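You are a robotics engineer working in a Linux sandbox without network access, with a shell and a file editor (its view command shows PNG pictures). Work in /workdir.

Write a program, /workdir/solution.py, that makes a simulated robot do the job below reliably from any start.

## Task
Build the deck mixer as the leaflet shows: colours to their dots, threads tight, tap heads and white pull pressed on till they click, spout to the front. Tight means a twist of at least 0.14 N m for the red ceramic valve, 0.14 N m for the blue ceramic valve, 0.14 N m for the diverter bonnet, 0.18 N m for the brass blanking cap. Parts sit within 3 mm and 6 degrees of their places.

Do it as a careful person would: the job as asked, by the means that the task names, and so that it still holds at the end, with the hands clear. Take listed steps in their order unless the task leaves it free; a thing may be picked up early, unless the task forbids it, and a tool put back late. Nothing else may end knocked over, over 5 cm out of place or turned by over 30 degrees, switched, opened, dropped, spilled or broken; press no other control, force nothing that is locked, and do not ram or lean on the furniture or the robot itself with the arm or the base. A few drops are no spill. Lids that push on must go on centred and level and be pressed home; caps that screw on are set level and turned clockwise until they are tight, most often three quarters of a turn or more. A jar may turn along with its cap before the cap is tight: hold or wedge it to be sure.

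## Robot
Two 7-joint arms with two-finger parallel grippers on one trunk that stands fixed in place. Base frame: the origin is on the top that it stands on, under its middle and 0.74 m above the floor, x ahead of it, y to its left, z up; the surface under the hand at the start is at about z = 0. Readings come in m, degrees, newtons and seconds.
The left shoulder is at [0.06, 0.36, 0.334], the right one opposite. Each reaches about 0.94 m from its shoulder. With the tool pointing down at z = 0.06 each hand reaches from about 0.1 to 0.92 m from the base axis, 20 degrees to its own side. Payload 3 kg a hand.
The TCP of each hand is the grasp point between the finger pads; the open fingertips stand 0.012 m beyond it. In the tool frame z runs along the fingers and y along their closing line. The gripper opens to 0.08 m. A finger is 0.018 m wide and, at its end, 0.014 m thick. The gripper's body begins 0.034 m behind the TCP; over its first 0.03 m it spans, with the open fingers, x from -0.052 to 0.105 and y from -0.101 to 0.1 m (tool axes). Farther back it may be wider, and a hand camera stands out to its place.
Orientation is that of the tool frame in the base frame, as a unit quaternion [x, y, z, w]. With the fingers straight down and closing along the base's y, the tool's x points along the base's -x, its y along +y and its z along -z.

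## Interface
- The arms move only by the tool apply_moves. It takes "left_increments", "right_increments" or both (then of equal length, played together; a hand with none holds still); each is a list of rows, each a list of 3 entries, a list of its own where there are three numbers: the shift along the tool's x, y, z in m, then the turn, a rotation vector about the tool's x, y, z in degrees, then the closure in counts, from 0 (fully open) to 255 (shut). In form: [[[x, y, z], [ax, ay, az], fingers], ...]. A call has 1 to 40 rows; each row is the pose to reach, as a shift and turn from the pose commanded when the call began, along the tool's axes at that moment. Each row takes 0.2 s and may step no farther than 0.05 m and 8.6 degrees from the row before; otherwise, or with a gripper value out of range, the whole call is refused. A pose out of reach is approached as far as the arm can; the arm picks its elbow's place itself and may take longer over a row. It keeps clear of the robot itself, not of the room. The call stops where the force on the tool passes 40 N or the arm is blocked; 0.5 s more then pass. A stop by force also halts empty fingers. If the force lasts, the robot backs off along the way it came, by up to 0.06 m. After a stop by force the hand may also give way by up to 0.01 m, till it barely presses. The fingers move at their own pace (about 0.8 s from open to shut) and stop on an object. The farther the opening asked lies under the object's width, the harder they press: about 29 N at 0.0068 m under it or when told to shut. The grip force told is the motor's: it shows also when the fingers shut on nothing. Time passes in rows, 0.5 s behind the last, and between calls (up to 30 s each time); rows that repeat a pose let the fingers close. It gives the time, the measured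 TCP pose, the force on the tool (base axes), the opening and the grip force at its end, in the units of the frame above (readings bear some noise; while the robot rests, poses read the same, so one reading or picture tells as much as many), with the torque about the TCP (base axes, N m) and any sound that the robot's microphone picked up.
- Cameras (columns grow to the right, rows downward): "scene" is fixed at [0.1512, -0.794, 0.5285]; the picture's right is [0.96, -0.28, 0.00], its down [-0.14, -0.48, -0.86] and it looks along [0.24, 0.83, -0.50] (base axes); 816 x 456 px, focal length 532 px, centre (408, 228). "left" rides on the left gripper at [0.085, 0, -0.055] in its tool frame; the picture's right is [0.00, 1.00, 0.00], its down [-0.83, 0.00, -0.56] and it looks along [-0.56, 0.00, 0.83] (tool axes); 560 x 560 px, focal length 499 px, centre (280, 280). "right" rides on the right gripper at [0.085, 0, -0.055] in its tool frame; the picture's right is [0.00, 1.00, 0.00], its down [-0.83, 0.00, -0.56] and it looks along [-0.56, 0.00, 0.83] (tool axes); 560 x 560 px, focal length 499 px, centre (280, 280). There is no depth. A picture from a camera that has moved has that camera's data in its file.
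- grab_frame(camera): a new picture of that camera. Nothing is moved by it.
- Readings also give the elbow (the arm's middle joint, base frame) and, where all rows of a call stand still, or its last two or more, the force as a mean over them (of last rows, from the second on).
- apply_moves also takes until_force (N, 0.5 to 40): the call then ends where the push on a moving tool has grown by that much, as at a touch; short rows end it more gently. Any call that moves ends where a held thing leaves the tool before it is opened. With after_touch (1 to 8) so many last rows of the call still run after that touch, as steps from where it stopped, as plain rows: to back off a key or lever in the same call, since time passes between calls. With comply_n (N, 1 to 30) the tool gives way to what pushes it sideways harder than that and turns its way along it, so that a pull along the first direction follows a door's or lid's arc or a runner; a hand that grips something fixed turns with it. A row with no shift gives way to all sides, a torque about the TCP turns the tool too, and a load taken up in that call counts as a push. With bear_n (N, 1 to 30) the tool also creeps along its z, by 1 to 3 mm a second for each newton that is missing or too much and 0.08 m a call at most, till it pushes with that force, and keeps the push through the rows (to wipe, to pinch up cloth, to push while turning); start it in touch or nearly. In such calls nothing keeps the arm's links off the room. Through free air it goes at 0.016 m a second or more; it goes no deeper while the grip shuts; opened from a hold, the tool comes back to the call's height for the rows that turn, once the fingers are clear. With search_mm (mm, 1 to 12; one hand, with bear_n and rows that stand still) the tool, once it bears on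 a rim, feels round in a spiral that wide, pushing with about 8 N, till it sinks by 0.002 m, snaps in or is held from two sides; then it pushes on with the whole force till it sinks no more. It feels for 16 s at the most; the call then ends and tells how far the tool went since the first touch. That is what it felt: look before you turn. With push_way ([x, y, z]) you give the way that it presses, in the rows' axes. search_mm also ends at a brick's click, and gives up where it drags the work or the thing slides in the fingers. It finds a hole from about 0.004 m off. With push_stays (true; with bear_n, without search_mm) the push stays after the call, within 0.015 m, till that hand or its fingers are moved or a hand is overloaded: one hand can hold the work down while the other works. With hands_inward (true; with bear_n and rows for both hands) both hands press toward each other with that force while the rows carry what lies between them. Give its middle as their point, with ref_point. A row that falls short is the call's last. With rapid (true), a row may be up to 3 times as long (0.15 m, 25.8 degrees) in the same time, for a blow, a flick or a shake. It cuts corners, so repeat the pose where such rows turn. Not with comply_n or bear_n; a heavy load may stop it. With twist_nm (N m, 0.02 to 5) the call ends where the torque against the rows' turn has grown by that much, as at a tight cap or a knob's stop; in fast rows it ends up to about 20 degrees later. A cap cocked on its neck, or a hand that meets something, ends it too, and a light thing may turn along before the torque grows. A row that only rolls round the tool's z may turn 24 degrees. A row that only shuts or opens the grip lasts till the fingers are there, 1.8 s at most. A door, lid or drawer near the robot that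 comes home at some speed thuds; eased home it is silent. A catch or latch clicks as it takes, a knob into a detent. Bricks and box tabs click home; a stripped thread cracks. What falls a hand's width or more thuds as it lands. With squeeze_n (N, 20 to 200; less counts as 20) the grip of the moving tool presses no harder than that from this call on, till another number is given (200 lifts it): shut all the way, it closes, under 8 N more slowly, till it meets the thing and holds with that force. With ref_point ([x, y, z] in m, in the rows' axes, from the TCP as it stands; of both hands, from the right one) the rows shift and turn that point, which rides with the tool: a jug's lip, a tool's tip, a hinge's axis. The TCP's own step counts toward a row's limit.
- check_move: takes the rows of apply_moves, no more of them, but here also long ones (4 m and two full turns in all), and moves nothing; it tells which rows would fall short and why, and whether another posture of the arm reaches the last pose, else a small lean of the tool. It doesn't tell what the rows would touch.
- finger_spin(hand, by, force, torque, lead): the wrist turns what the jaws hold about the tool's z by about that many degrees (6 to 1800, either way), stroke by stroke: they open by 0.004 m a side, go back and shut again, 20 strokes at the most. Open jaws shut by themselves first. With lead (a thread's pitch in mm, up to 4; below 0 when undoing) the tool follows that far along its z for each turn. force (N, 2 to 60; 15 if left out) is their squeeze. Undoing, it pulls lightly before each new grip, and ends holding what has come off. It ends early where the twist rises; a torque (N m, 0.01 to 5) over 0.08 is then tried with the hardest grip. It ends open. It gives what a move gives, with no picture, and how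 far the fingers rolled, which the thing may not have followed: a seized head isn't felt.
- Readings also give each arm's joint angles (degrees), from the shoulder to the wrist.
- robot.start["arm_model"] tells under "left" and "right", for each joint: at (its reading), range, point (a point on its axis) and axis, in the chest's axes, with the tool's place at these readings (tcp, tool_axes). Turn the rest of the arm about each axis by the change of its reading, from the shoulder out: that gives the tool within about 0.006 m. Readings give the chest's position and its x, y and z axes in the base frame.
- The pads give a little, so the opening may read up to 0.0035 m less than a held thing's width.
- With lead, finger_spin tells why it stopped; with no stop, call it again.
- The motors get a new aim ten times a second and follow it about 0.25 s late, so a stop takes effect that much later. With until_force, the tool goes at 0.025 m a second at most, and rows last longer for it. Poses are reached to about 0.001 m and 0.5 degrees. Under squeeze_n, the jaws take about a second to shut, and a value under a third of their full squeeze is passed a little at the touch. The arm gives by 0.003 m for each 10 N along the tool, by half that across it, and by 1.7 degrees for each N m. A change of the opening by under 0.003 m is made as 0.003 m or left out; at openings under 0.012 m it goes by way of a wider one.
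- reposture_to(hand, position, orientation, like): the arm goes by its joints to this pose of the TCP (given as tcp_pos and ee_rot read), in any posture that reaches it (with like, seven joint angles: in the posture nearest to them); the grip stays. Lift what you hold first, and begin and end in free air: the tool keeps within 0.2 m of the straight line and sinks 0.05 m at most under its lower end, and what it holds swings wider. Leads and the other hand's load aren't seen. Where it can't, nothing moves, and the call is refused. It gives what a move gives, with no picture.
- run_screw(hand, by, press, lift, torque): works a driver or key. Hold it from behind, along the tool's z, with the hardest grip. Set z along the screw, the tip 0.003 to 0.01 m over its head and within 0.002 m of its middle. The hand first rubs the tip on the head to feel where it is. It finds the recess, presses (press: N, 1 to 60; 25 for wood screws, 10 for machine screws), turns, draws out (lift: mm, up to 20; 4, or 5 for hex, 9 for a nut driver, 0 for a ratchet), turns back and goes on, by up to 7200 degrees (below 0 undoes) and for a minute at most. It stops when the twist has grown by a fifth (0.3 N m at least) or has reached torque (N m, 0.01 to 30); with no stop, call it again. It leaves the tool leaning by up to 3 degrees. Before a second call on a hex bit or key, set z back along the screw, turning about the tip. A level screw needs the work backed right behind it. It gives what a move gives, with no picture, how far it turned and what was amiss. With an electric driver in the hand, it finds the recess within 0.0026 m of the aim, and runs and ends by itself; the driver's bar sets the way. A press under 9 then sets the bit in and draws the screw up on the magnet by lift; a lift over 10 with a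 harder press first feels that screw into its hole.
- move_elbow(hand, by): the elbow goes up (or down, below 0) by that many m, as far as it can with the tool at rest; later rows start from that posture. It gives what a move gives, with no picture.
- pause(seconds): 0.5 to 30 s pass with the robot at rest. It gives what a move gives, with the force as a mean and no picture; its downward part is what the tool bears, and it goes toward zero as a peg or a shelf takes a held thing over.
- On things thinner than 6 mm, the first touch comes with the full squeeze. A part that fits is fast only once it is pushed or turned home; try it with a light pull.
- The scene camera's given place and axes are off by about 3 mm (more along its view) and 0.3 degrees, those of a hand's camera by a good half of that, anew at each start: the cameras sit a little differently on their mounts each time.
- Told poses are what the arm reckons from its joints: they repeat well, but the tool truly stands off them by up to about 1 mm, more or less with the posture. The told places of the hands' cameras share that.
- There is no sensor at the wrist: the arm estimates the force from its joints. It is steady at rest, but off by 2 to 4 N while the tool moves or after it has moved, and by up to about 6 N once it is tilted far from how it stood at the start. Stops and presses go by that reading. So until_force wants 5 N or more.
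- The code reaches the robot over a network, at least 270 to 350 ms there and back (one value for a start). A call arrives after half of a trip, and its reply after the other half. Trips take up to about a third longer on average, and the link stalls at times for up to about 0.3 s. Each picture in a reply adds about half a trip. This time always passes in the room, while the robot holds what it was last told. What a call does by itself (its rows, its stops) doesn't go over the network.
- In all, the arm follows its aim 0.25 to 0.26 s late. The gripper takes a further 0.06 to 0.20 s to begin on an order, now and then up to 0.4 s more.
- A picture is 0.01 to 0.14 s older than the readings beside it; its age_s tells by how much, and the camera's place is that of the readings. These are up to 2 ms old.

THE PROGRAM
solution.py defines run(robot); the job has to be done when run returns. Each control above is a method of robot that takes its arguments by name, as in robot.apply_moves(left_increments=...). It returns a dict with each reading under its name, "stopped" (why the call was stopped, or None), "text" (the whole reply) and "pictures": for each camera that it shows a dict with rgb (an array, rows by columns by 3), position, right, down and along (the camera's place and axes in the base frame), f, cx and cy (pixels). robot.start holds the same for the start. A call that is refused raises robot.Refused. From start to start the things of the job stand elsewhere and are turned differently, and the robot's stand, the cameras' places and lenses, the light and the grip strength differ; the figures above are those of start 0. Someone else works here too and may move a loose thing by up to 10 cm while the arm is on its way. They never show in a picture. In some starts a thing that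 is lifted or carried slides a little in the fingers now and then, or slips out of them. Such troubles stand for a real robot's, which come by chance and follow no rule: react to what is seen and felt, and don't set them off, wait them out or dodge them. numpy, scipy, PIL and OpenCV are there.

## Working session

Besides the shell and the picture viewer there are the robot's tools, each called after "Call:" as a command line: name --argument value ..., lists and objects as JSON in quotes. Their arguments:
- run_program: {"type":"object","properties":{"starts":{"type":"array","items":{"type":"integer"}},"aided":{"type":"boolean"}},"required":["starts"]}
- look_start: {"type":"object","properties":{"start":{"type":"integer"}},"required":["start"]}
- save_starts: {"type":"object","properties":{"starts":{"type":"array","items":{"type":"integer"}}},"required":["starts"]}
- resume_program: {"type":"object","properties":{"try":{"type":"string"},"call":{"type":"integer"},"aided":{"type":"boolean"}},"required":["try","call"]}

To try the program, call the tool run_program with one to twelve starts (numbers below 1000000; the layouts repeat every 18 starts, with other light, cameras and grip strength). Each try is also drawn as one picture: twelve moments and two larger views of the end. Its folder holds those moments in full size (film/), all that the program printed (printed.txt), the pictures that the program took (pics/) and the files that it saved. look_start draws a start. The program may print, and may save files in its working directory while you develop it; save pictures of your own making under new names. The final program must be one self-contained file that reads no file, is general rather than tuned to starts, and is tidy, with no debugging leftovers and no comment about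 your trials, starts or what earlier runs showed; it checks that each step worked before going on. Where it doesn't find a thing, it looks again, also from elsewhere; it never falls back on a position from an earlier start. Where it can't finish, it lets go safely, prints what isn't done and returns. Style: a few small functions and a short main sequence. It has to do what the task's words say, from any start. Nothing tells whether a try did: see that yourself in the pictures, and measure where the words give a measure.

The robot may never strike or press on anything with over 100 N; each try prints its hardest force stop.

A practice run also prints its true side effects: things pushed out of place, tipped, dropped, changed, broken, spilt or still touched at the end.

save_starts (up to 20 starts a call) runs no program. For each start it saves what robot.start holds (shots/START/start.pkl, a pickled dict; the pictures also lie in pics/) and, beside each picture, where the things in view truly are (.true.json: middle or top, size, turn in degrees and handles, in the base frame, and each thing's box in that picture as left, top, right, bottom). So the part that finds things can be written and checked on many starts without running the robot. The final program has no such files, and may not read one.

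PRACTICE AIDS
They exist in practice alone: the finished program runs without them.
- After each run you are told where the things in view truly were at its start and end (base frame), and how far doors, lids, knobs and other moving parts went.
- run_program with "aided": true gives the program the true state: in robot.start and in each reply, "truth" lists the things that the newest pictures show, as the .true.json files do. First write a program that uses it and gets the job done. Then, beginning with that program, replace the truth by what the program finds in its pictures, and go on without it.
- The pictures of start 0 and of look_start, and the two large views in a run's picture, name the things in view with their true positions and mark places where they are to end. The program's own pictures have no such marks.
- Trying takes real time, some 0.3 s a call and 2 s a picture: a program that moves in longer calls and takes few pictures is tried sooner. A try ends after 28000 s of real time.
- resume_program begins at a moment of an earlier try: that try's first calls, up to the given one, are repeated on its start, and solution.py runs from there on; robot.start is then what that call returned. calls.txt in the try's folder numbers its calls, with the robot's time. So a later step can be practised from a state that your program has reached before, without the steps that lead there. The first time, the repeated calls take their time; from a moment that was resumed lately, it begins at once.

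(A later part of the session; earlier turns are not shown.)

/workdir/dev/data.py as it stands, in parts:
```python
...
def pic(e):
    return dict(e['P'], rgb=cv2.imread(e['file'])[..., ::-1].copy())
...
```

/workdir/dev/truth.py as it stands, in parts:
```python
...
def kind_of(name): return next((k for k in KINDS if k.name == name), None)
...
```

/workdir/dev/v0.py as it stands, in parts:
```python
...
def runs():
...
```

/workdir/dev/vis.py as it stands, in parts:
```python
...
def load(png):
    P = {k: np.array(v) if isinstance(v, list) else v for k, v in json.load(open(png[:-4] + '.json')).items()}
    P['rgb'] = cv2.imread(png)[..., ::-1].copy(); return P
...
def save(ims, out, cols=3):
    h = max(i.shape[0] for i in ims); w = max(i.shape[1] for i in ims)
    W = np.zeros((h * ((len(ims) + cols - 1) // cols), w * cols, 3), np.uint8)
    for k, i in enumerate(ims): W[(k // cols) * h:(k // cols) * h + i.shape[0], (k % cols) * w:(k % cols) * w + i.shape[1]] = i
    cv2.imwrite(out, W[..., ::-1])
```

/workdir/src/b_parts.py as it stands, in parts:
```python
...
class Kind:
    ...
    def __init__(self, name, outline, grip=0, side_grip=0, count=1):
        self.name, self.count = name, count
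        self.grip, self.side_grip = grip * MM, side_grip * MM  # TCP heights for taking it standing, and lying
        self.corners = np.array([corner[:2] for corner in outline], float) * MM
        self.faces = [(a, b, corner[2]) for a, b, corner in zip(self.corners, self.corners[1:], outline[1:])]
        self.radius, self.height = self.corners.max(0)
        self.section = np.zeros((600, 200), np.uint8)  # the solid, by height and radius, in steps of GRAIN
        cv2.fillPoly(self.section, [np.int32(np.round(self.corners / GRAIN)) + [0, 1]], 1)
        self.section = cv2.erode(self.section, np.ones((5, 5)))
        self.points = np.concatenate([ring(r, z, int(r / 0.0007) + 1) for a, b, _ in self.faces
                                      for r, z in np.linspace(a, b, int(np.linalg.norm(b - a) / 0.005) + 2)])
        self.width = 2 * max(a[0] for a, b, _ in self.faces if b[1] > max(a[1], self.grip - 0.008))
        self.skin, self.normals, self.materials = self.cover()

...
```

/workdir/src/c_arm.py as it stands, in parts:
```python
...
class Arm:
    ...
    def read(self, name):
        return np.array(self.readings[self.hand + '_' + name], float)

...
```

```bash
cd /workdir; cat src/f_plan.py src/g_work.py
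```

```text
# ------------------------------------------------------------------ choosing grasps

HOVER = 0.06  # the hand looks from this far back along its fingers before it closes in
REGRASP = 300  # what it costs to have to put a part down and take it anew
# A pose for an arm to work in: it closes in from `back` with this opening and load, and then may roll by `sweep`.
Option = namedtuple('Option', 'cost arm p R opening back load sweep', defaults=(HOVER, (), 0))
# The arm travels to `posture`; from there it goes straight through the poses of `way`, the last being the hover.
Plan = namedtuple('Plan', 'cost option posture way')


def near(bench, p):
    return bench.points[np.linalg.norm(bench.points - p, axis=1) < 0.35]


def way_in(bench, option, posture):
    """A roomy posture from which a straight line leads to the hover pose, and that line; or None."""
    arm, R = option.arm, option.R
    hover = option.p - R[:, 2] * option.back
    shoulder = min((a.chain.point[0] for a in (arm, arm.other)), key=lambda s: np.linalg.norm(s - hover))
    away, boxes = heading(hover - shoulder), hand_boxes(option.opening, option.load)
    for swerve, rise in ((0, 0.6), (-40, 0.6), (40, 0.6), (0, 1.5), (-75, 0.6), (75, 0.6)):
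        q, direction = posture[None], turn(UP, away + swerve) @ unit(np.array([1, 0, rise]))
        for p in hover + np.arange(0, 0.25, 0.015)[:, None] * direction:
            q, good = arm.chain.solve(p, R, q)
            gap = arm.link_clearance(q, PARKED)[0]
            if not good[0] or gap < 0 or hand_clearance(p, R, boxes, near(bench, p))[0] < 0.004:
                break
            if gap >= ROOMY:
                return q[0], [(p, R), (hover, R)]


def cheapest(bench, options):
    """A plan for the best option that keeps clear of everything, or None."""
    best, gaps = Plan(np.inf, None, None, None), {}
    for option in sorted(options, key=lambda option: option.cost):
        cost, arm, p, R, opening, back, load, sweep = option
        if cost + 10 > best.cost:
            break
        poses = [(p, R @ turn(UP, roll)) for roll in np.arange(sweep, 0, -10)]
        poses += [(p - R[:, 2] * back * k, R) for k in (0, 0.1, 0.25, 0.5, 1)]
        key = (p.tobytes(), R.tobytes(), back, sweep)
        if key not in gaps:
            gaps[key] = hand_clearance(*zip(*poses), hand_boxes(opening, load), near(bench, p)).min()
        cost += np.interp(gaps[key], [0.002, 0.006, 0.012], [150, 30, 0])
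        if gaps[key] > 0.002 and cost + 10 < best.cost:
            for strain, posture in arm.postures(poses[:-4:5] + poses[-1:])[:2]:
                entry = way_in(bench, option, posture) if cost + strain < best.cost else None
                if entry:
                    best = Plan(cost + strain, option, *entry)
    return best if best.option else None


def headroom(bench, p, R, opening):
    """How far the fingers, and the rest of the hand, are above the ground."""
    corners = hand_floor(p, R, hand_boxes(opening))[0]
    height = corners[:, 2] - MAT_TOP * (bench.mat_depth(corners) > -0.012)
    return np.array([height[len(HAND_BOXES):].min(), height[:len(HAND_BOXES)].min()])


def load_of(held):
    """The box round a held part, in the tool's frame."""
    points = held.points / MM
    return [((points.max(0) + points.min(0)) / 2, np.ptp(points, axis=0) / 2 * 0.9, 0)]


def stands_flat(bench, part):
    return part.tilt < 5 and abs(bench.mat_depth(part.foot)) > part.kind.corners[1, 0] + 0.001


def standing_grasps(bench, part, fine):
    """Grasps as (cost, p, R, opening); those without cost hold the part ready to be fitted."""
    kind, opening = part.kind, 2 * part.kind.radius + (0.012 if fine else 0.014)
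    pitches = range(-45, 40, 5) if fine else (0, -12, 12, -22, 22, -32, 32, -42)
    for yaw, pitch in lattice(range(-180, 180, 5 if fine else 15), pitches):
        if pitch == 0 and stands_flat(bench, part):
            yield 0, part.foot + UP * kind.grip, tool(yaw), opening
        else:
            p = part.foot + part.axis * (kind.grip - FINGERTIP) + UP * FINGERTIP
            yield REGRASP + abs(pitch), p, tool(yaw, pitch), opening


def lying_grasps(part, fine):
    """Grasps across a lying part, leaning so far toward its top that it can be stood up; or others, just to move it."""
    kind = part.kind
    skews = range(-36, 37, 6) if fine else range(-24, 25, 12)
    for quarter, skew, pitch in lattice((0, 90, 180, 270), skews, range(-48, 37, 6)):
        R = tool(heading(part.axis) + quarter + skew, pitch)
        slack = 0.014 + 0.02 * np.sin(np.radians(abs(skew)))
        askew = angle(R[:, 2], -part.axis) - (40 if quarter == 0 else 48)  # what no lean of the hand makes up for
        if quarter % 180 == 0 and askew < 16 and skew == 0:
            yield REGRASP + 6 * max(askew, 0), part.foot + part.axis * kind.side_grip, R, 2 * kind.radius + slack
        elif pitch % 12 == 0 and quarter % 180 == 0:
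            yield 2 * REGRASP + 3 * abs(skew) + abs(pitch), part.foot + part.axis * kind.side_grip, R, 2 * kind.radius + slack
        elif pitch % 12 == 0:
            yield 2 * REGRASP + 3 * abs(skew) + abs(pitch) + 60, part.middle, R, kind.height + slack + 0.004


def grasp_options(bench, part, fitting_costs, fine=False, limit=np.inf):
    """The arms' options for taking the part; an arm that cannot fit it will have to put it down for the other."""
    if part.kind is SPOUT:
        grasps = [(0, part.foot + part.axes @ [-0.005, 0, SPOUT.grip], part.axes @ tool(yaw), 0.04) for yaw in (180, 0)]
    else:
        grasps = lying_grasps(part, fine) if part.tilt > 50 else standing_grasps(bench, part, fine)
    for cost, p, R, opening in (grasp for grasp in grasps if grasp[0] < limit):
        fingers, rest = headroom(bench, p, R, opening)
        rise = max(0, 0.0015 - fingers)
        if rest + rise > 0.004:
            for arm, fitting in fitting_costs.items():
                for back, extra in ((HOVER, 0), (0.036, 40)) if fitting < limit else ():
                    yield Option((cost or fitting) + extra + 3000 * rise * (part.tilt < 50), arm, p + UP * rise, R, opening, back)


# ------------------------------------------------------------------ handling parts

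SQUEEZE = 30
SHY = 0.005  # planned poses stop this far over a surface; the rest of the way is felt


def reach(bench, options, taking=None):
    """Brings an arm to the hover pose of the best option that it truly reaches, and returns that option."""
    options = list(options)
    for _ in range(4):
        bench.update(without=taking)
        plan = cheapest(bench, options)
        bench.update()
        if plan is None:
            break
        option, arm = plan.option, plan.option.arm
        arm.go(plan.posture)
        if not arm.load:
            arm.set_opening(option.opening)
        if arm.reaches(plan.way + [(option.p, option.R)]):
            arm.move(*plan.way[-1], speed=0.1, settle=2)
            arm.way_out = plan.way[::-1]
            return option
        options = [o for o in options if o.arm is not arm or np.trace(o.R.T @ option.R) < 2.85]
    raise Trouble('no arm has a clear way there')


def back_off(arm):
    arm.move(*arm.way_out.pop(0), speed=0.08, settle=2)


def take(eyes, part, costs):
    """Picks a loose part up. Returns the arm, and the part as it lies in the tool's frame."""
    bench = eyes.bench
    try:
        option = reach(bench, grasp_options(bench, part, costs), part)
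    except Trouble:
        option = reach(bench, grasp_options(bench, part, costs, fine=True), part)
    arm, was = option.arm, Part(part.kind, part.foot, part.axes)
    eyes.refine(arm, part)
    swing = turn(UP, heading(part.axis) - heading(was.axis)) if min(was.tilt, 180 - was.tilt) > 50 else np.eye(3)
    p, R = part.middle + swing @ (option.p - was.middle), swing @ option.R
    bench.update(without=part)
    gap = hand_clearance(p, R, hand_boxes(option.opening), near(bench, p))[0]
    if np.linalg.norm(p - option.p) > 0.012 or angle(part.axis, was.axis) > 15 or gap < 0.001:
        raise Trouble(f'the {part.kind.name} does not lie as expected')
    arm.way_out[0] = (p - R[:, 2] * option.back, R)
    arm.move(p - R[:, 2] * 0.034, R, speed=0.06)
    if arm.move(p, R, speed=0.025, settle=1, until_force=10)['stopped'] and np.linalg.norm(arm.p - p) > 0.003:
        raise Trouble(f'the fingers met something on their way to the {part.kind.name}')
    arm.shut(SQUEEZE)
    held = part.seen_from(arm.p, arm.R)
    arm.load = load_of(held)
    bench.loose.remove(part)
    bench.update()
    back_off(arm)
    return arm, eyes.held(arm, held)


def let_go(arm, slack=0.008):
    arm.set_opening(arm.opening + slack)
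    arm.stay(3)
    arm.load = ()


def free_spots(bench):
    """Flat places on the bench, far from other things and handy for both arms; the best come first."""
    spots = lattice(np.arange(0.2, 0.5, 0.015), np.arange(-0.36, 0.361, 0.015), [0.0])
    room = np.minimum(cKDTree(bench.points[:, :2]).query(spots[:, :2])[0], np.abs(bench.mat_depth(spots)) + 0.02)
    spots[:, 2] = bench.ground(spots)
    chosen = []
    for i in np.argsort(0.05 * np.linalg.norm(spots - [0.36, 0, 0], axis=1) - np.minimum(room, 0.075)):
        if room[i] > 0.038 and all(np.linalg.norm(spots[i] - other) > 0.06 for other in chosen):
            chosen.append(spots[i])
    return chosen[:10]


def next_grasp_cost(bench, part, costs):
    """What it would cost to take the part so that it is a step nearer to being fitted."""
    plan = cheapest(bench, grasp_options(bench, part, costs, limit=REGRASP * (1 + (part.tilt > 50))))
    return plan.cost if plan else 4 * REGRASP


def resting_options(bench, arm, held, costs, level):
    """Poses that set the held part down on a free spot, upright or level, where it can well be taken anew."""
    tilts = {pitch: abs(held.carried_by(0, tool(0, pitch)).tilt - 90 * level) for pitch in range(-60, 46, 3)}
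    pitches = [pitch for pitch, tilt in tilts.items() if tilt < (25 if level else 20)]
    opening, ahead = arm.opening + 0.012, {}
    for spot in free_spots(bench):
        for yaw, pitch in lattice(range(-180, 180, 30), pitches):
            R = tool(yaw, pitch)
            part = held.carried_by(0, R)
            p = spot - (part.middle if level else part.foot) * [1, 1, 0] - UP * part.points[:, 2].min()
            if min(headroom(bench, p, R, opening) - np.array([0.001, 0.004])) > 0:
                key = (*spot, yaw * level)
                if key not in ahead:
                    axis = unit(part.axis * [1, 1, 0]) if level else UP
                    foot = spot + level * (UP * held.kind.radius - axis * held.kind.height / 2)
                    ahead[key] = next_grasp_cost(bench, Part(held.kind, foot, frame(axis)), costs)
                yield Option(8 * tilts[pitch] + ahead[key], arm, p + UP * SHY, R, opening, HOVER, arm.load)


def put_down(eyes, arm, held, costs):
    """Sets the held part down where it can be taken anew: upright if the hand can lean that far."""
    try:
        option = reach(eyes.bench, resting_options(eyes.bench, arm, held, costs, False))
    except Trouble:
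        option = reach(eyes.bench, resting_options(eyes.bench, arm, held, costs, True))
    held = eyes.held(arm, held)
    arm.move(option.p + UP * 0.003, option.R, speed=0.05)
    arm.move(option.p - UP * 0.008, option.R, speed=0.008, until_force=6)
    part = held.carried_by(arm.p, arm.R)
    let_go(arm, 0.012)
    back_off(arm)
    eyes.bench.loose.append(part)
    eyes.refine(arm, part)


def fitting_options(bench, arm, held, foot):
    """Poses that hold the part upright with its foot at this place."""
    upright = Rotation.align_vectors([-UP], [held.axis])[0].as_matrix()
    yaws = range(-180, 180, 15)
    if held.kind is SPOUT:
        yaws = [heading(bench.body[1][:, 0]) - heading(tool(0) @ upright @ held.axes[:, 0])]
    for yaw in yaws:
        R = tool(yaw) @ upright
        yield Option(abs(yaw) / 10, arm, foot - R @ held.foot + UP * SHY, R, held.kind.width + 0.008)


def fitting_costs(bench, arms, step):
    """What it would cost each arm to fit the step's part; at REGRASP it had better leave that to the other arm."""
    held = Part(step.kind, UP * step.kind.grip, tool(0))
    plans = [cheapest(bench, fitting_options(bench, arm, held, bench.on_body(step.site, step.rim + 12 if step.rim else step.rest))) for arm in arms]
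    costs = [plan.cost if plan else 1000 for plan in plans]
    return {arm: min(REGRASP, 1 + 2.5 * (cost - min(costs))) for arm, cost in zip(arms, costs)}


def insert(eyes, arm, held, step):
    """Lowers the held part onto its seat, or as near to it as the fingers can follow."""
    bench = eyes.bench
    low = max(step.rest * MM, step.rim * MM + 0.0015 + FINGERTIP - held.foot[2])
    option = reach(bench, fitting_options(bench, arm, held, bench.on_body(step.site) + UP * low))
    held = eyes.held(arm, held, body=True)
    option = min(fitting_options(bench, arm, held, bench.on_body(step.site) + UP * low), key=lambda o: -np.trace(o.R.T @ option.R))
    p, R = option.p - UP * SHY, option.R
    arm.way_out[0] = (option.p + UP * HOVER, R)
    arm.move(*arm.way_out[0])
    arm.move(p + UP * (step.top * MM + 0.004 - low), R, speed=0.04, settle=2)
    eyes.note(arm, 'pre')
    arm.move(p - UP * 0.001, R, speed=0.008, until_force=8)
    eyes.note(arm, 'in')
    return arm.p[2] - p[2]
```

```bash
cd /workdir; cat dev/e16.py dev/teyes.py dev/truth.py dev/v0.py dev/v2.py dev/data.py dev/build.sh dev/dry.sh; ls runs
```

```text
Step = namedtuple('Step', 'kind site top rim rest seat finish')
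def roll(a, deg, rate, dz=0.0, **kw):
    n = int(np.ceil(abs(deg) / rate)); y0 = heading(a.R[:, 0])
    rep = a.rows([(np.array([0, 0, dz * k / n]), np.array([0, 0, deg * k / n])) for k in range(1, n + 1)], **kw)
    return rep, (y0 - heading(a.R[:, 0]) + 90) % 360 - 90
def screw(eyes, arm, step):
    bench = eyes.bench; kind = step.kind
    p = bench.on_body(step.site, step.seat) + UP * kind.grip
    o = reach(bench, [Option(abs(yaw - sweep / 2) / 10 + 170 - sweep, arm, p + UP * 0.003, tool(yaw), kind.width + 0.006, HOVER, (), sweep) for sweep in (170, 100, 50) for yaw in range(-180, 180, 8) for arm in eyes.arms]); arm = o.arm; sweep = o.sweep
    eyes.look(arm, 'set ' + kind.name)
    z = (step.rest - step.seat) * MM
    arm.move(p + UP * 0.03, o.R); arm.move(p + UP * z, o.R, speed=0.025, until_force=10)
    def state(tag):
        T = eyes.look(arm, 'screw'); t = [t for t in T if t['name'] == kind.name]; b = [t for t in T if 'body' in t['name']]
        print('   STATE', tag, [(t['foot_top_z'], t['yaw']) for t in t], [(t['centre'], t['yaw']) for t in b])
    def release():
        t0 = arm.read('ft_torque')[2]; arm.set_opening(kind.width + 0.006); arm.stay(3); return t0 - arm.read('ft_torque')[2]
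    total = 0
    for k in range(2000 // sweep):
        arm.shut(60)
        rep, d = roll(arm, sweep, 12, dz=min(z, 0.0015 * sweep / 360), twist_nm=0.3); t = release(); total += d; z = max(0, z - 0.0015 * d / 360)
        print('   STROKE %s turn %.0f total %.0f torque %.2f' % (kind.name, d, total, t), bool(rep['stopped']))
        n = int(abs(d) / 22) + 1
        arm.rows([(arm.R.T @ (p + UP * z - arm.p) * i / n, np.array([0, 0, -d * i / n])) for i in range(1, n + 1)] * 1)
        arm.move(p + UP * z, o.R)
        if abs(t) > 0.12: break
    state('end')
    hard = (eyes.mode + (kind in (RED_VALVE, CAP))) % 2
    for k in range(7 if hard else 2):
        arm.shut(60); rep, d = roll(arm, 6 + 4 * k, 3); t = release(); state('mini %s %.1f torque %.2f' % (kind.name, d, t)); arm.move(p + UP * z, o.R)
        if 'crack' in rep['text']: break
    back_off(arm)
def press(eyes, arm, step):
    for f in (8, 14, 20, 26):
        rep = arm.stay(8, bear_n=f)
        if step.kind in (PULL, SPOUT): eyes.note(arm, 'press %d' % f)
        if 'heard' in rep['text']: break
    let_go(arm); back_off(arm)
STEPS = [Step(SEAL, HOT, 52, 52, 36, 36, None), Step(SEAL, COLD, 52, 52, 36, 36, None), Step(RED_VALVE, HOT, 52, 52, 51, 46, screw), Step(BLUE_VALVE, COLD, 52, 52, 51, 46, screw),
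    Step(PISTON, DIVERTER, 54, 54, 36, 36, None), Step(CHECK, OUTLET, 54, 54, 36, 36, None), Step(BONNET, DIVERTER, 79, 0, 48, 44, screw), Step(CAP, OUTLET, 60, 0, 47.5, 43, screw),
    Step(SHROUD, HOT, 91, 0, 36, 36, None), Step(SHROUD, COLD, 91, 0, 36, 36, None), Step(RED_HEAD, HOT, 91, 0, 83, 78, press), Step(BLUE_HEAD, COLD, 91, 0, 83, 78, press), Step(PULL, DIVERTER, 79, 0, 64, 64, press),
    Step(SPOUT, MIDDLE, 61, 0, 37, 37, press)]
def fit(eyes, step):
    bench = eyes.bench
    costs = fitting_costs(bench, eyes.arms, step)
    for _ in range(5):
        part = min((p for p in bench.loose if p.kind is step.kind), key=lambda p: np.linalg.norm(p.foot - bench.on_body(step.site)))
        print('TAKE', part.kind.name, part.foot, 'tilt %.0f' % part.tilt)
        try: arm, held = take(eyes, part, costs)
        except Trouble as t:
            print('TROUBLE', t)
            if 'lost' in str(t): eyes.resurvey()
            continue
        if angle(held.axis, -UP) < 6 and costs[arm] < REGRASP or step.kind is SPOUT: break
        put_down(eyes, arm, held, costs)
    else: raise Trouble('not taken')
    short = insert(eyes, arm, held, step); print('   short by %.4f' % short)
    if step.finish is press: press(eyes, arm, step)
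    else:
        let_go(arm); back_off(arm)
        if step.finish: eyes.note(arm, 'set'); step.finish(eyes, arm, step)
    bench.fitted.append(Part(step.kind, np.r_[step.site, step.seat] * MM, np.eye(3))); bench.update()
    arm = min(eyes.arms, key=lambda a: a.p[2]); T = eyes.look(arm, 'after ' + step.kind.name); print('   AFTER', eyes.nearest(T, bench.fitted[-1].carried_by(*bench.body)), bench.on_body(step.site))
def views(eyes, tag):
    b = eyes.bench
    for arm, y in zip(eyes.arms, (60, -60)):
        vs = [(b.on_body((15, y), 40) - R @ (CAMERA_PLACE + 0.27 * CAMERA_ALONG), R) for R in (tool(0, -25), tool(0, 5))]
        ps = arm.postures(vs[::-1])
        if ps:
            arm.go(ps[0][1])
            for v in vs: arm.move(*v, settle=2); eyes.look(arm, tag)
def run(robot):
    try: watchdog(4200)
    except Exception as e: print('no watchdog', e)
    t0 = time.time()
    eyes = TruthEyes(robot, 0); note = eyes.note; eyes.note = lambda arm, tag: note(arm, tag) if tag != 'in' else None
    eyes.mode = int(abs(robot.start['left_tcp_pos'][0]) * 10000) % 2
    try:
        eyes.survey(); views(eyes, 'body')
        for step in STEPS:
            try: fit(eyes, step)
            except Trouble as t:
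                print('STEP FAILED', step.kind.name, t)
                for arm in eyes.arms:
                    if arm.load: let_go(arm, 0.03)
            print('TIME %.0f cpu %.0f' % (time.time() - t0, time.process_time()))
        views(eyes, 'final')
    finally: dump(robot)

class TruthEyes:
    def __init__(s, robot, start):
        np.set_printoptions(precision=4, suppress=True, linewidth=200)
        s.robot = robot
        if 'arm_model' not in robot.start: robot.start['arm_model'] = pickle.load(open('/workdir/shots/%d/start.pkl' % start, 'rb'))['arm_model']
        s.bench = Bench(); s.arms = make_arms(robot, s.bench); s.T = []
    def look(s, arm, tag, **more):
        rep = grab(arm, tag, **more); s.last = rep['pictures'][arm.hand]
        return [t for t in rep['truth'] if 'yaw' in t]
    def part(s, t):
        part = part_from(t)
        if t['tilt'] > 40 and 'ceramic' in t['name']:
            P = s.last; rgb = P['rgb'].astype(float); c = 0 if 'red' in t['name'] else 2
            score = rgb[..., c] - np.max(np.delete(rgb, c, 2), 2) * 1.4
            def at(X):
                d = X - P['position']; z = d @ P['along']
                u, v = int(P['cx'] + P['f'] * (d @ P['right']) / z), int(P['cy'] + P['f'] * (d @ P['down']) / z)
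                return score[max(v - 2, 0):v + 3, max(u - 2, 0):u + 3].mean()
            part = max((part_from(t, t['yaw'] + k) for k in (-90, 90)), key=lambda q: np.nan_to_num(at(q.foot + q.axis * 0.027), nan=-99))
        return part
    def resurvey(s):
        s.survey(True)
    def survey(s, again=False):
        found = {}; s.T = []
        for arm in s.arms if not again else ():
            arm.move(arm.p * [1, 1, 0] + UP * 0.36); arm.move(np.r_[min(arm.p[0], 0.46), arm.p[1:]])
        for arm, ys in zip(s.arms, ((0.42, 0.21, 0.0), (-0.08, -0.29, -0.5))):
            views = [(np.array([0.34, y, 0.42]) - tool(0, pitch) @ CAMERA_PLACE, tool(0, pitch)) for pitch, way in ((-22, 1), (-50, -1)) for y in ys[::way]]
            arm.go(arm.postures(views[::-1])[0][1])
            for view in views:
                arm.move(*view, settle=2)
                for t in s.look(arm, 'survey'):
                    s.T.append(t)
                    if kind_of(t['name']):
                        off = angle(t['centre'] - s.last['position'], s.last['along']); key = (t['name'], tuple(np.round(t['centre'], 2)) if kind_of(t['name']).count > 1 else 0)
                        if key not in found or off < found[key][0]: found[key] = (off, s.part(t))
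        b = bench_from(s.T); s.bench.body, s.bench.mat, s.bench.leaflet, s.bench.holder = b.body, b.mat, b.leaflet, b.holder
        s.bench.loose = []
        for _, p in found.values():
            if p.foot[2] < 0.03 and not any(np.linalg.norm(p.foot - o.foot) < 0.01 for o in s.bench.loose): s.bench.loose.append(p)
        s.bench.update(); print('found', len(s.bench.loose))
    def nearest(s, T, part):
        T = [t for t in T if t['name'] == part.kind.name]
        return min(T, key=lambda t: np.linalg.norm(t['centre'] - part.middle)) if T else None
    def refine(s, arm, part):
        t = s.nearest(s.look(arm, 'hover ' + part.kind.name), part)
        if t is None: raise Trouble('lost')
        new = s.part(t); print('   refine', t['centre'], t['yaw'], t['tilt'], 'moved', new.foot - part.foot); part.foot, part.axes = new.foot, new.axes; s.bench.update()
    def held(s, arm, held, body=False):
        T = s.look(arm, ('above ' if body else 'held ') + held.kind.name); world = held.carried_by(arm.p, arm.R); t = s.nearest(T, world)
        if body:
            for b in T:
                if 'body' in b['name']: s.bench.body = body_from(b)
        if t is None or np.linalg.norm(t['centre'] - world.middle) > 0.06: print('   held?', t); return held
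        print('   held', t['centre'], t['yaw'], t['tilt'], 'off', arm.R.T @ (t['centre'] - world.middle), 'tilt %.0f' % world.tilt)
        if held.kind is SPOUT: return part_from(t).seen_from(arm.p, arm.R)
        d = arm.R.T @ (t['centre'] - world.middle); new = Part(held.kind, held.foot + d, held.axes)
        new.foot[1] -= new.middle[1]
        return new
    def note(s, arm, tag, name=None):
        T = s.look(arm, tag); T = sorted(T, key=lambda t: np.linalg.norm(t['centre'] - arm.p))
        print('   note', tag, [(t['name'], t['centre'], t['foot_top_z'], t['yaw'], t['tilt']) for t in T[:1] + [b for b in T if 'body' in b['name']][:1]])
_call = Arm.call
QUIET = ('left_', 'right_', 'chest', 'clock', 'stopped', 'left joints', 'right joints')
def call(self, control, **a):
    try: rep = _call(self, control, **a)
    except Trouble as t: print('REFUSED', t, self.q, np.round(a.get('like', 0)), self.p, a.get('position')); raise
    extra = [l for l in rep['text'].split('\n') if l and not l.startswith(QUIET)]
    opts = {k: v for k, v in a.items() if k in ('until_force', 'twist_nm', 'bear_n', 'search_mm', 'squeeze_n')}
    if control != 'grab_frame' and (opts or rep['stopped'] or extra):
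        print('      %.0f' % rep['clock'], self.hand[0], control[:5], opts, self.p, 'yaw %.1f' % heading(-self.R[:, 0]), 'F', self.read('wrist_force'), 'Tz', self.read('ft_torque')[2], 'w', self.opening, 'g', self.read('gripper_force'), (rep['stopped'] or '')[:90], ' | '.join(extra)[:200])
    return rep
Arm.call = call
_cheapest = cheapest
def cheapest(bench, options):
    t0 = time.process_time(); pl = _cheapest(bench, options)
    if pl and sys._getframe(1).f_code.co_name == 'reach': o = pl.option; print('   plan c%.0f' % pl.cost, o.arm.hand, pl.posture.round(0), o.p, 'yaw %.0f lean %.0f' % (heading(-o.R[:, 0]), angle(o.R[:, 2], -UP)), 'entry %.3f' % np.linalg.norm(pl.way[0][0] - pl.way[1][0]), '%.1fs' % (time.process_time() - t0))
    return pl

import pickle, time
def kind_of(name): return next((k for k in KINDS if k.name == name), None)
def part_from(t, head=None):
    k = kind_of(t['name']); c = np.array(t['centre'])
    if k is SPOUT:
        A = turn(UP, t['yaw'] + 90) @ turn([0, 1, 0], -t['tilt'])
        return Part(k, c + A @ [0.046, 0, -0.0645], A)
    h = t['yaw'] - 90 if head is None else head
    A = turn(UP, h) @ turn([0, 1, 0], t['tilt'] if t['tilt'] > 40 else 0)
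    foot = c - A[:, 2] * k.height / 2
    if t['tilt'] == 0: foot[2] = t['foot_top_z'][0]
    return Part(k, foot, A)
def body_from(t):
    A = turn(UP, t['yaw'] + 90); return np.array(t['centre']) * [1, 1, 0] - A @ [0.0175, 0, 0], A
def bench_from(T):
    b = Bench(); seen = set()
    for t in T:
        key = (t['name'], tuple(t.get('centre', ())))
        if key in seen or 'yaw' not in t: continue
        seen.add(key); A = turn(UP, t['yaw'] + 90); c = np.array(t['centre']) * [1, 1, 0]
        if 'body' in t['name']: b.body = body_from(t); b.mat = b.mat or (c + A @ [0.029, 0, 0], A)
        elif 'leaflet' in t['name']: b.leaflet = (c - A @ [0.0965, 0, 0], A)
        elif kind_of(t['name']):
            b.loose.append(part_from(t))
            if 'spout' in t['name']: b.holder = b.loose[-1].foot
    b.update(); return b
def make_arms(robot, bench):
    readings = dict(robot.start)
    L, R = (Arm(robot, h, readings, bench) for h in ('left', 'right'))
    L.other, R.other = R, L
    return L, R
LOG = []
def grab(arm, tag, **more):
    rep = arm.call('grab_frame', camera=arm.hand)
    P = dict(rep['pictures'][arm.hand]); rgb = P.pop('rgb')
    LOG.append(dict(tag=tag, P=P, hand=arm.hand, p=arm.p, R=arm.R, opening=arm.opening, q={a.hand: a.q for a in (arm, arm.other)}, truth=rep.get('truth'), **more))
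    return rep
def dump(robot): pickle.dump(dict(model=robot.start.get('arm_model'), chest=robot.start['chest position'], log=LOG), open('log.pkl', 'wb'))
import signal, sys
def _alarm(*a): raise SystemExit('watchdog')
def watchdog(seconds):
    signal.signal(signal.SIGALRM, _alarm); signal.alarm(seconds)
import sys; sys.path.insert(0, '/workdir/dev')
for f in ('src/a_geom.py','src/b_parts.py','src/c_arm.py','src/d_view.py','dev/truth.py'): exec(open('/workdir/' + f).read())
from data import *; import vis
np.set_printoptions(precision=2, suppress=True, linewidth=200)
class A:
    def __init__(s, e, shift=np.zeros(3), cast=None): s.p, s.R, s.opening, s.camera_shift, s.cast = e['p'], e['R'], e['opening'], shift, cast
def overlay(view, pts, centre=None, half=90, scale=2, gain=1.0, col=(255, 0, 255)):
    px = view.project(pts); c = (px.max(0) + px.min(0)) / 2 if centre is None else centre
    M = np.array([[scale, 0, (half - c[0]) * scale], [0, scale, (half - c[1]) * scale]], float)
    im = cv2.warpAffine(np.clip(255 * (view.rgb / 255) ** gain, 0, 255).astype(np.uint8), M, (int(2 * half * scale),) * 2, flags=cv2.INTER_CUBIC)
    for u, v in px @ M[:, :2].T + M[:, 2]: cv2.circle(im, (int(u * 16), int(v * 16)), 10, col, -1, cv2.LINE_AA, 4)
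    return im
import os
def runs():
    Ds = [load_run(r) for r in RUNS]
    cal = pickle.load(open('/workdir/dev/cal.pkl', 'rb')) if os.path.exists('/workdir/dev/cal.pkl') else {}
    for r, D in zip(RUNS, Ds):
        for h in ('left', 'right'):
            if (r, h) not in cal:
                x = np.array([camera_error(View(pic(e), A(e))) for e in D['log'][:12] if e['hand'] == h]); cal[r, h] = np.median(x, 0); print(r, h, cal[r, h] / MM, x.std(0) / MM)
        for e in D['log']: e['shift'] = cal[r, e['hand']]
    pickle.dump(cal, open('/workdir/dev/cal.pkl', 'wb'))
    return Ds
def view_of(e): return View(pic(e), A(e, e['shift']))
def true_part(e, kind):
    T = [t for t in e['truth'] if t['name'] == kind.name and 'yaw' in t]
    return min(T, key=lambda t: np.linalg.norm(t['centre'] - e['p'] - e['R'][:, 2] * 0.02)) if T else None
exec(open('/workdir/dev/v0.py').read())
Ds = runs(); ims = []
for kind, k in zip([SEAL, RED_VALVE, PISTON, CHECK, BONNET, CAP, SHROUD, BLUE_HEAD, RED_HEAD, PULL], (0, 0, 1, 0, 3, 1, 1, 0, 2, 1)):
    e = [e for e in Ds[k]['log'] if e['tag'] == 'above ' + kind.name][0]; v = view_of(e); part = part_from(true_part(e, kind))
    (part,), q = fit_edges(v, [part], v.R, (1.5, 1, 1, 1, 2, 0)); P, T = part.edges(v.eye); P = P[v.sees(P, [part])]; print(kind.name, q)
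    ims.append(overlay(v, P[::2], half=min(145, max(80, kind.radius * 6200)), scale=190 / min(145, max(80, kind.radius * 6200)), gain=0.6))
vis.save(ims, '/tmp/a.png', 5)
import pickle, glob, cv2, numpy as np, json
def load_run(d):
    D = pickle.load(open(f'/workdir/runs/{d}/log.pkl', 'rb')); files = sorted(f for f in glob.glob(f'/workdir/runs/{d}/pics/*.png') if '/000_' not in f)
    files.sort(key=lambda f: int(f.split('/')[-1].split('_')[0]))
    assert len(files) == len(D['log']), (len(files), len(D['log']))
    for e, f in zip(D['log'], files): e['file'] = f; e['run'] = d
    return D
def pic(e):
    return dict(e['P'], rgb=cv2.imread(e['file'])[..., ::-1].copy())
STARTS = (108, 109, 110, 111, 112, 113, 115, 117, 119, 121, 123, 125)
RUNS = ['025_start%d' % s for s in STARTS]
cd /workdir && cat src/a_geom.py src/b_parts.py src/c_arm.py src/f_plan.py src/g_work.py dev/truth.py dev/teyes.py dev/$1 > solution.py && python3 -c "import solution"
cd /workdir; export OMP_NUM_THREADS=1 OPENBLAS_NUM_THREADS=1
timeout 560 python3 -u dev/fake.py $1 > /tmp/f1.txt 2>&1 &
timeout 560 python3 -u dev/fake.py $2 > /tmp/f2.txt 2>&1; wait
grep -h -E "=== done|!!!|TROUBLE|FAILED|Error" /tmp/f1.txt /tmp/f2.txt
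002_start12
003_start0
004_start0
005_start12
006_start8
007_start8
008_start12
008_start3
009_start10
010_start10
011_start10
012_start8
013_start8
014_start8
015_start8
016_start8
017_start0
018_start14
019_start14
020_start10
021_start10
022_start10
023_start26
023_start8
024_start26
024_start44
024_start62
024_start8
024_start80
024_start98
025_start108
025_start109
025_start110
025_start111
025_start112
025_start113
025_start115
025_start117
025_start119
025_start121
025_start123
025_start125
```

```bash
cd /workdir; cat dev/vis.py dev/mont.py; python3 - <<'E'
import re
s=open('src/b_parts.py').read()
s=s.replace("self.width = 2 * max(a[0] for a, b, _ in self.faces if b[1] > max(a[1], self.grip - 0.008))","self.width = 2 * max(a[0] for a, b, _ in self.faces if b[1] > max(a[1], min(self.grip, self.height) - 0.008))")
open('src/b_parts.py','w').write(s)
E
time timeout 500 python3 dev/v2.py
```

```text
import numpy as np, cv2, pickle, json
def proj(P, X):
    d = np.asarray(X, float) - P['position']
    z = d @ P['along']
    return np.stack([P['cx'] + P['f'] * (d @ P['right']) / z, P['cy'] + P['f'] * (d @ P['down']) / z], -1)
def load(png):
    P = {k: np.array(v) if isinstance(v, list) else v for k, v in json.load(open(png[:-4] + '.json')).items()}
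    P['rgb'] = cv2.imread(png)[..., ::-1].copy(); return P
def rect(P, O, U, V, ur, vr, res=0.0005, grid=0.01):
    """picture rectified on the plane O + u U + v V (v upward)"""
    u = np.arange(ur[0], ur[1], res); v = np.arange(vr[1], vr[0], -res)
    X = O + u[None, :, None] * np.array(U) + v[:, None, None] * np.array(V)
    m = proj(P, X).astype(np.float32) - 0.5
    im = cv2.remap(P['rgb'], m[..., 0], m[..., 1], cv2.INTER_CUBIC)
    ov = im.copy()
    if grid:
        for g in np.arange(np.ceil(ur[0] / grid), ur[1] / grid):
            x = int(round((g * grid - ur[0]) / res)); cv2.line(ov, (x, 0), (x, len(v)), (255, 0, 255) if g % 5 == 0 else (255, 255, 0), 1)
        for g in np.arange(np.ceil(vr[0] / grid), vr[1] / grid):
            y = int(round((vr[1] - g * grid) / res)); cv2.line(ov, (0, y), (len(u), y), (255, 0, 255) if g % 5 == 0 else (255, 255, 0), 1)
        im = cv2.addWeighted(im, 0.7, ov, 0.3, 0)
        for g in np.arange(np.ceil(ur[0] / grid / 5), ur[1] / grid / 5):
            cv2.putText(im, '%g' % (g * 5 * grid * 1000), (int((g * 5 * grid - ur[0]) / res), 12), 0, 0.4, (255, 255, 0))
        for g in np.arange(np.ceil(vr[0] / grid / 5), vr[1] / grid / 5):
            cv2.putText(im, '%g' % (g * 5 * grid * 1000), (0, int((vr[1] - g * 5 * grid) / res)), 0, 0.4, (255, 255, 0))
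    return im
def save(ims, out, cols=3):
    h = max(i.shape[0] for i in ims); w = max(i.shape[1] for i in ims)
    W = np.zeros((h * ((len(ims) + cols - 1) // cols), w * cols, 3), np.uint8)
    for k, i in enumerate(ims): W[(k // cols) * h:(k // cols) * h + i.shape[0], (k % cols) * w:(k % cols) * w + i.shape[1]] = i
    cv2.imwrite(out, W[..., ::-1])
import sys
from PIL import Image, ImageDraw
def mont(files, out, cols=3, rot=0, scale=1.0, crop=None):
    ims=[Image.open(f).convert('RGB') for f in files]
    if crop: ims=[i.crop(crop) for i in ims]
    ims=[i.rotate(rot) for i in ims]
    ims=[i.resize((int(i.width*scale),int(i.height*scale)),Image.LANCZOS) for i in ims]
    for i,f in zip(ims,files): ImageDraw.Draw(i).text((3,3),f.split('/')[-1],fill=(255,255,0))
    w=max(i.width for i in ims);h=max(i.height for i in ims)
    W=Image.new('RGB',(w*cols,h*((len(ims)+cols-1)//cols)))
    for k,i in enumerate(ims): W.paste(i,((k%cols)*w,(k//cols)*h))
    W.save(out)
if __name__=='__main__':
    mont(sys.argv[5:],sys.argv[1],int(sys.argv[2]),int(sys.argv[3]),float(sys.argv[4]))
025_start108 left [ 1.02 -0.44  0.95] [0.05 0.16 0.27]
025_start108 right [ 0.29 -0.98  0.05] [0.17 0.23 0.1 ]
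025_start109 left [ 1.53 -0.63  0.76] [0.17 0.25 0.16]
025_start109 right [-0.9  -1.36 -0.67] [0.07 0.22 0.23]
025_start110 left [-0.66  0.95  3.85] [0.14 0.18 0.15]
025_start110 right [-1.39  0.65  0.81] [0.14 0.21 0.19]
025_start111 left [-0.35 -0.92  2.33] [0.22 0.23 0.21]
025_start111 right [ 0.39 -1.17 -2.59] [0.11 0.18 0.25]
025_start112 left [-0.92 -1.39  0.99] [0.11 0.19 0.19]
025_start112 right [ 0.09  1.58 -2.35] [0.23 0.21 0.17]
025_start113 left [ 0.58 -0.82  0.09] [0.09 0.18 0.17]
025_start113 right [ 1.37 -2.27 -1.32] [0.19 0.21 0.19]
025_start115 left [-1.52 -2.66  1.89] [0.11 0.25 0.22]
025_start115 right [ 2.18 -2.11 -2.09] [0.18 0.16 0.2 ]
025_start117 left [ 2.19  0.48 -1.98] [0.19 0.21 0.24]
025_start117 right [ 0.87 -0.47 -2.51] [0.28 0.28 0.29]
025_start119 left [ 0.82 -0.83  1.01] [0.14 0.12 0.23]
025_start119 right [ 0.08 -0.34  2.26] [0.2  0.14 0.15]
025_start121 left [-0.53 -0.34 -3.11] [0.13 0.21 0.2 ]
025_start121 right [ 0.64  0.8  -0.99] [0.2  0.14 0.22]
025_start123 left [-2.31 -1.7  -0.53] [0.23 0.13 0.24]
025_start123 right [-0.53 -0.57 -1.03] [0.2  0.09 0.12]
025_start125 left [-0.96 -2.57  1.17] [0.13 0.04 0.3 ]
025_start125 right [-1.62 -1.79  3.17] [0.2  0.15 0.14]
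black seat seal 0.61103827
red ceramic valve 0.62244946
diverter piston 0.6937362
green check valve 0.71304506
diverter bonnet 0.40720823
brass blanking cap 0.47034344
chrome shroud 0.5720021
blue tap head 0.45678
red tap head 0.47559276
white diverter pull 0.64520925
real	0m6.539s
user	0m11.464s
sys	0m0.642s
```

View /tmp/a.png

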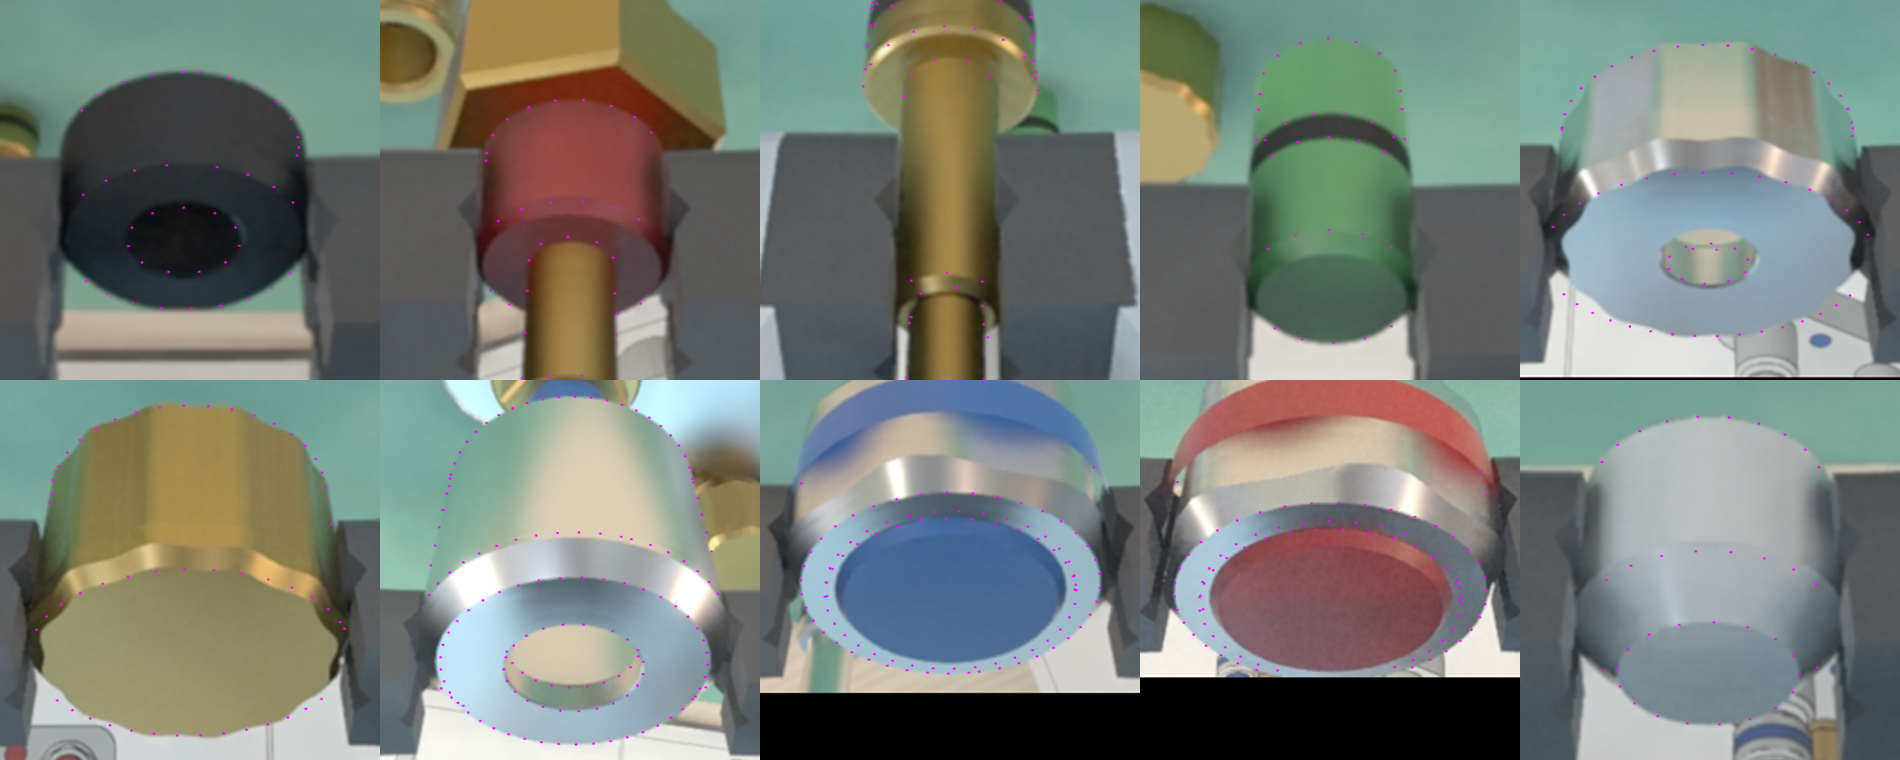

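```bash
cd /workdir; cat > /tmp/q.py <<'E'
exec(open('/workdir/dev/v0.py').read())
import collections
names=collections.Counter(); tilts=collections.defaultdict(list); xy=[]
for s in range(18):
    T=pickle.load(open(f'dev/t{s}.pkl','rb'))
    if isinstance(T,dict): T=list(T.values())
    seen=set()
    for t in T:
        k=(t['name'],tuple(t.get('centre',())))
        if k in seen: continue
        seen.add(k); names[t['name']]+=1
        if t.get('tilt',0)>2: tilts[t['name']].append((s,t['tilt']))
        if kind_of(t['name']): xy.append(t['centre'])
print(names); [print(k,v) for k,v in tilts.items()]; xy=np.array(xy); print(xy.min(0),xy.max(0))
Ds=runs(); vis.save([cv2.resize(pic(e)['rgb'],None,fx=.7,fy=.7,interpolation=cv2.INTER_AREA) for e in Ds[4]['log'][:12]],'/tmp/a.png',4)
E
python3 /tmp/q.py
```

```text
Counter({'black seat seal': 31, 'chrome shroud': 31, 'chrome mixer body': 18, 'swivel spout': 18, 'diverter bonnet': 18, 'white diverter pull': 18, 'brass blanking cap': 18, 'mixer leaflet': 18, 'diverter piston': 17, 'green check valve': 17, 'red ceramic valve': 17, 'red tap head': 17, 'blue tap head': 17, 'blue ceramic valve': 13, 'green parts board': 9, 'boot dryer key': 1})
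swivel spout [(0, 3), (1, 3), (2, 3), (3, 3), (4, 3), (5, 3), (6, 3), (7, 3), (8, 3), (9, 3), (10, 3), (11, 3), (12, 3), (13, 3), (14, 3), (15, 3), (16, 3), (17, 3)]
blue ceramic valve [(0, 90), (1, 90), (2, 113), (3, 90), (4, 90), (7, 90), (11, 90), (12, 90), (14, 90), (15, 90), (17, 90)]
diverter bonnet [(2, 14), (4, 12), (9, 11), (13, 13), (15, 16)]
chrome shroud [(3, 9), (7, 9), (14, 10), (17, 11)]
red ceramic valve [(3, 90), (4, 90), (5, 90), (7, 90), (9, 111), (11, 90), (13, 90)]
black seat seal [(17, 32)]
diverter piston [(17, 68)]
green check valve [(17, 90)]
[ 0.08 -0.61  0.01] [0.51 0.51 0.07]
```

View /tmp/a.png

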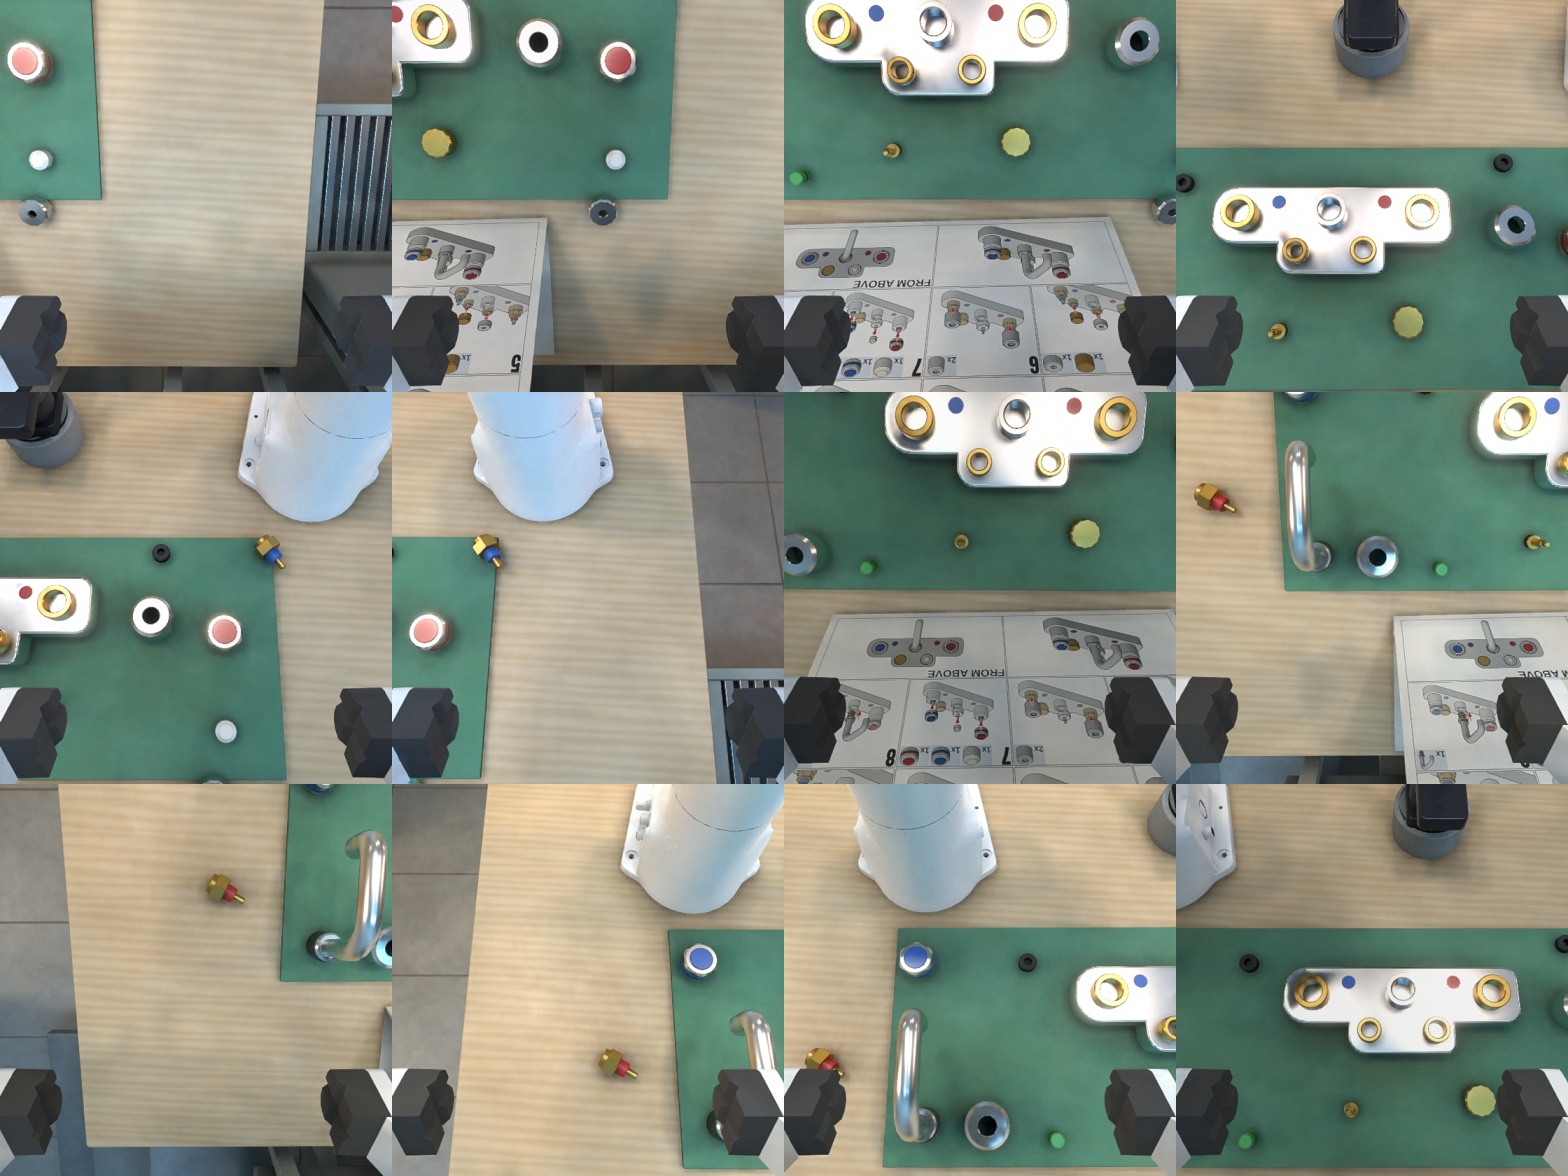

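```bash
cd /workdir; cat > /tmp/q.py <<'E'
exec(open('/workdir/dev/v0.py').read())
Ds=runs(); vis.save([cv2.resize(pic(D['log'][10])['rgb'],None,fx=.55,fy=.55,interpolation=cv2.INTER_AREA) for D in Ds]+[cv2.resize(cv2.imread(glob.glob(f'shots/{s}/pics/*scene.png')[0])[...,::-1],None,fx=.377,fy=.377,interpolation=cv2.INTER_AREA) for s in (6,8,10,12,14,16)],'/tmp/a.png',6)
E
python3 /tmp/q.py
```

```text
(no output)
```

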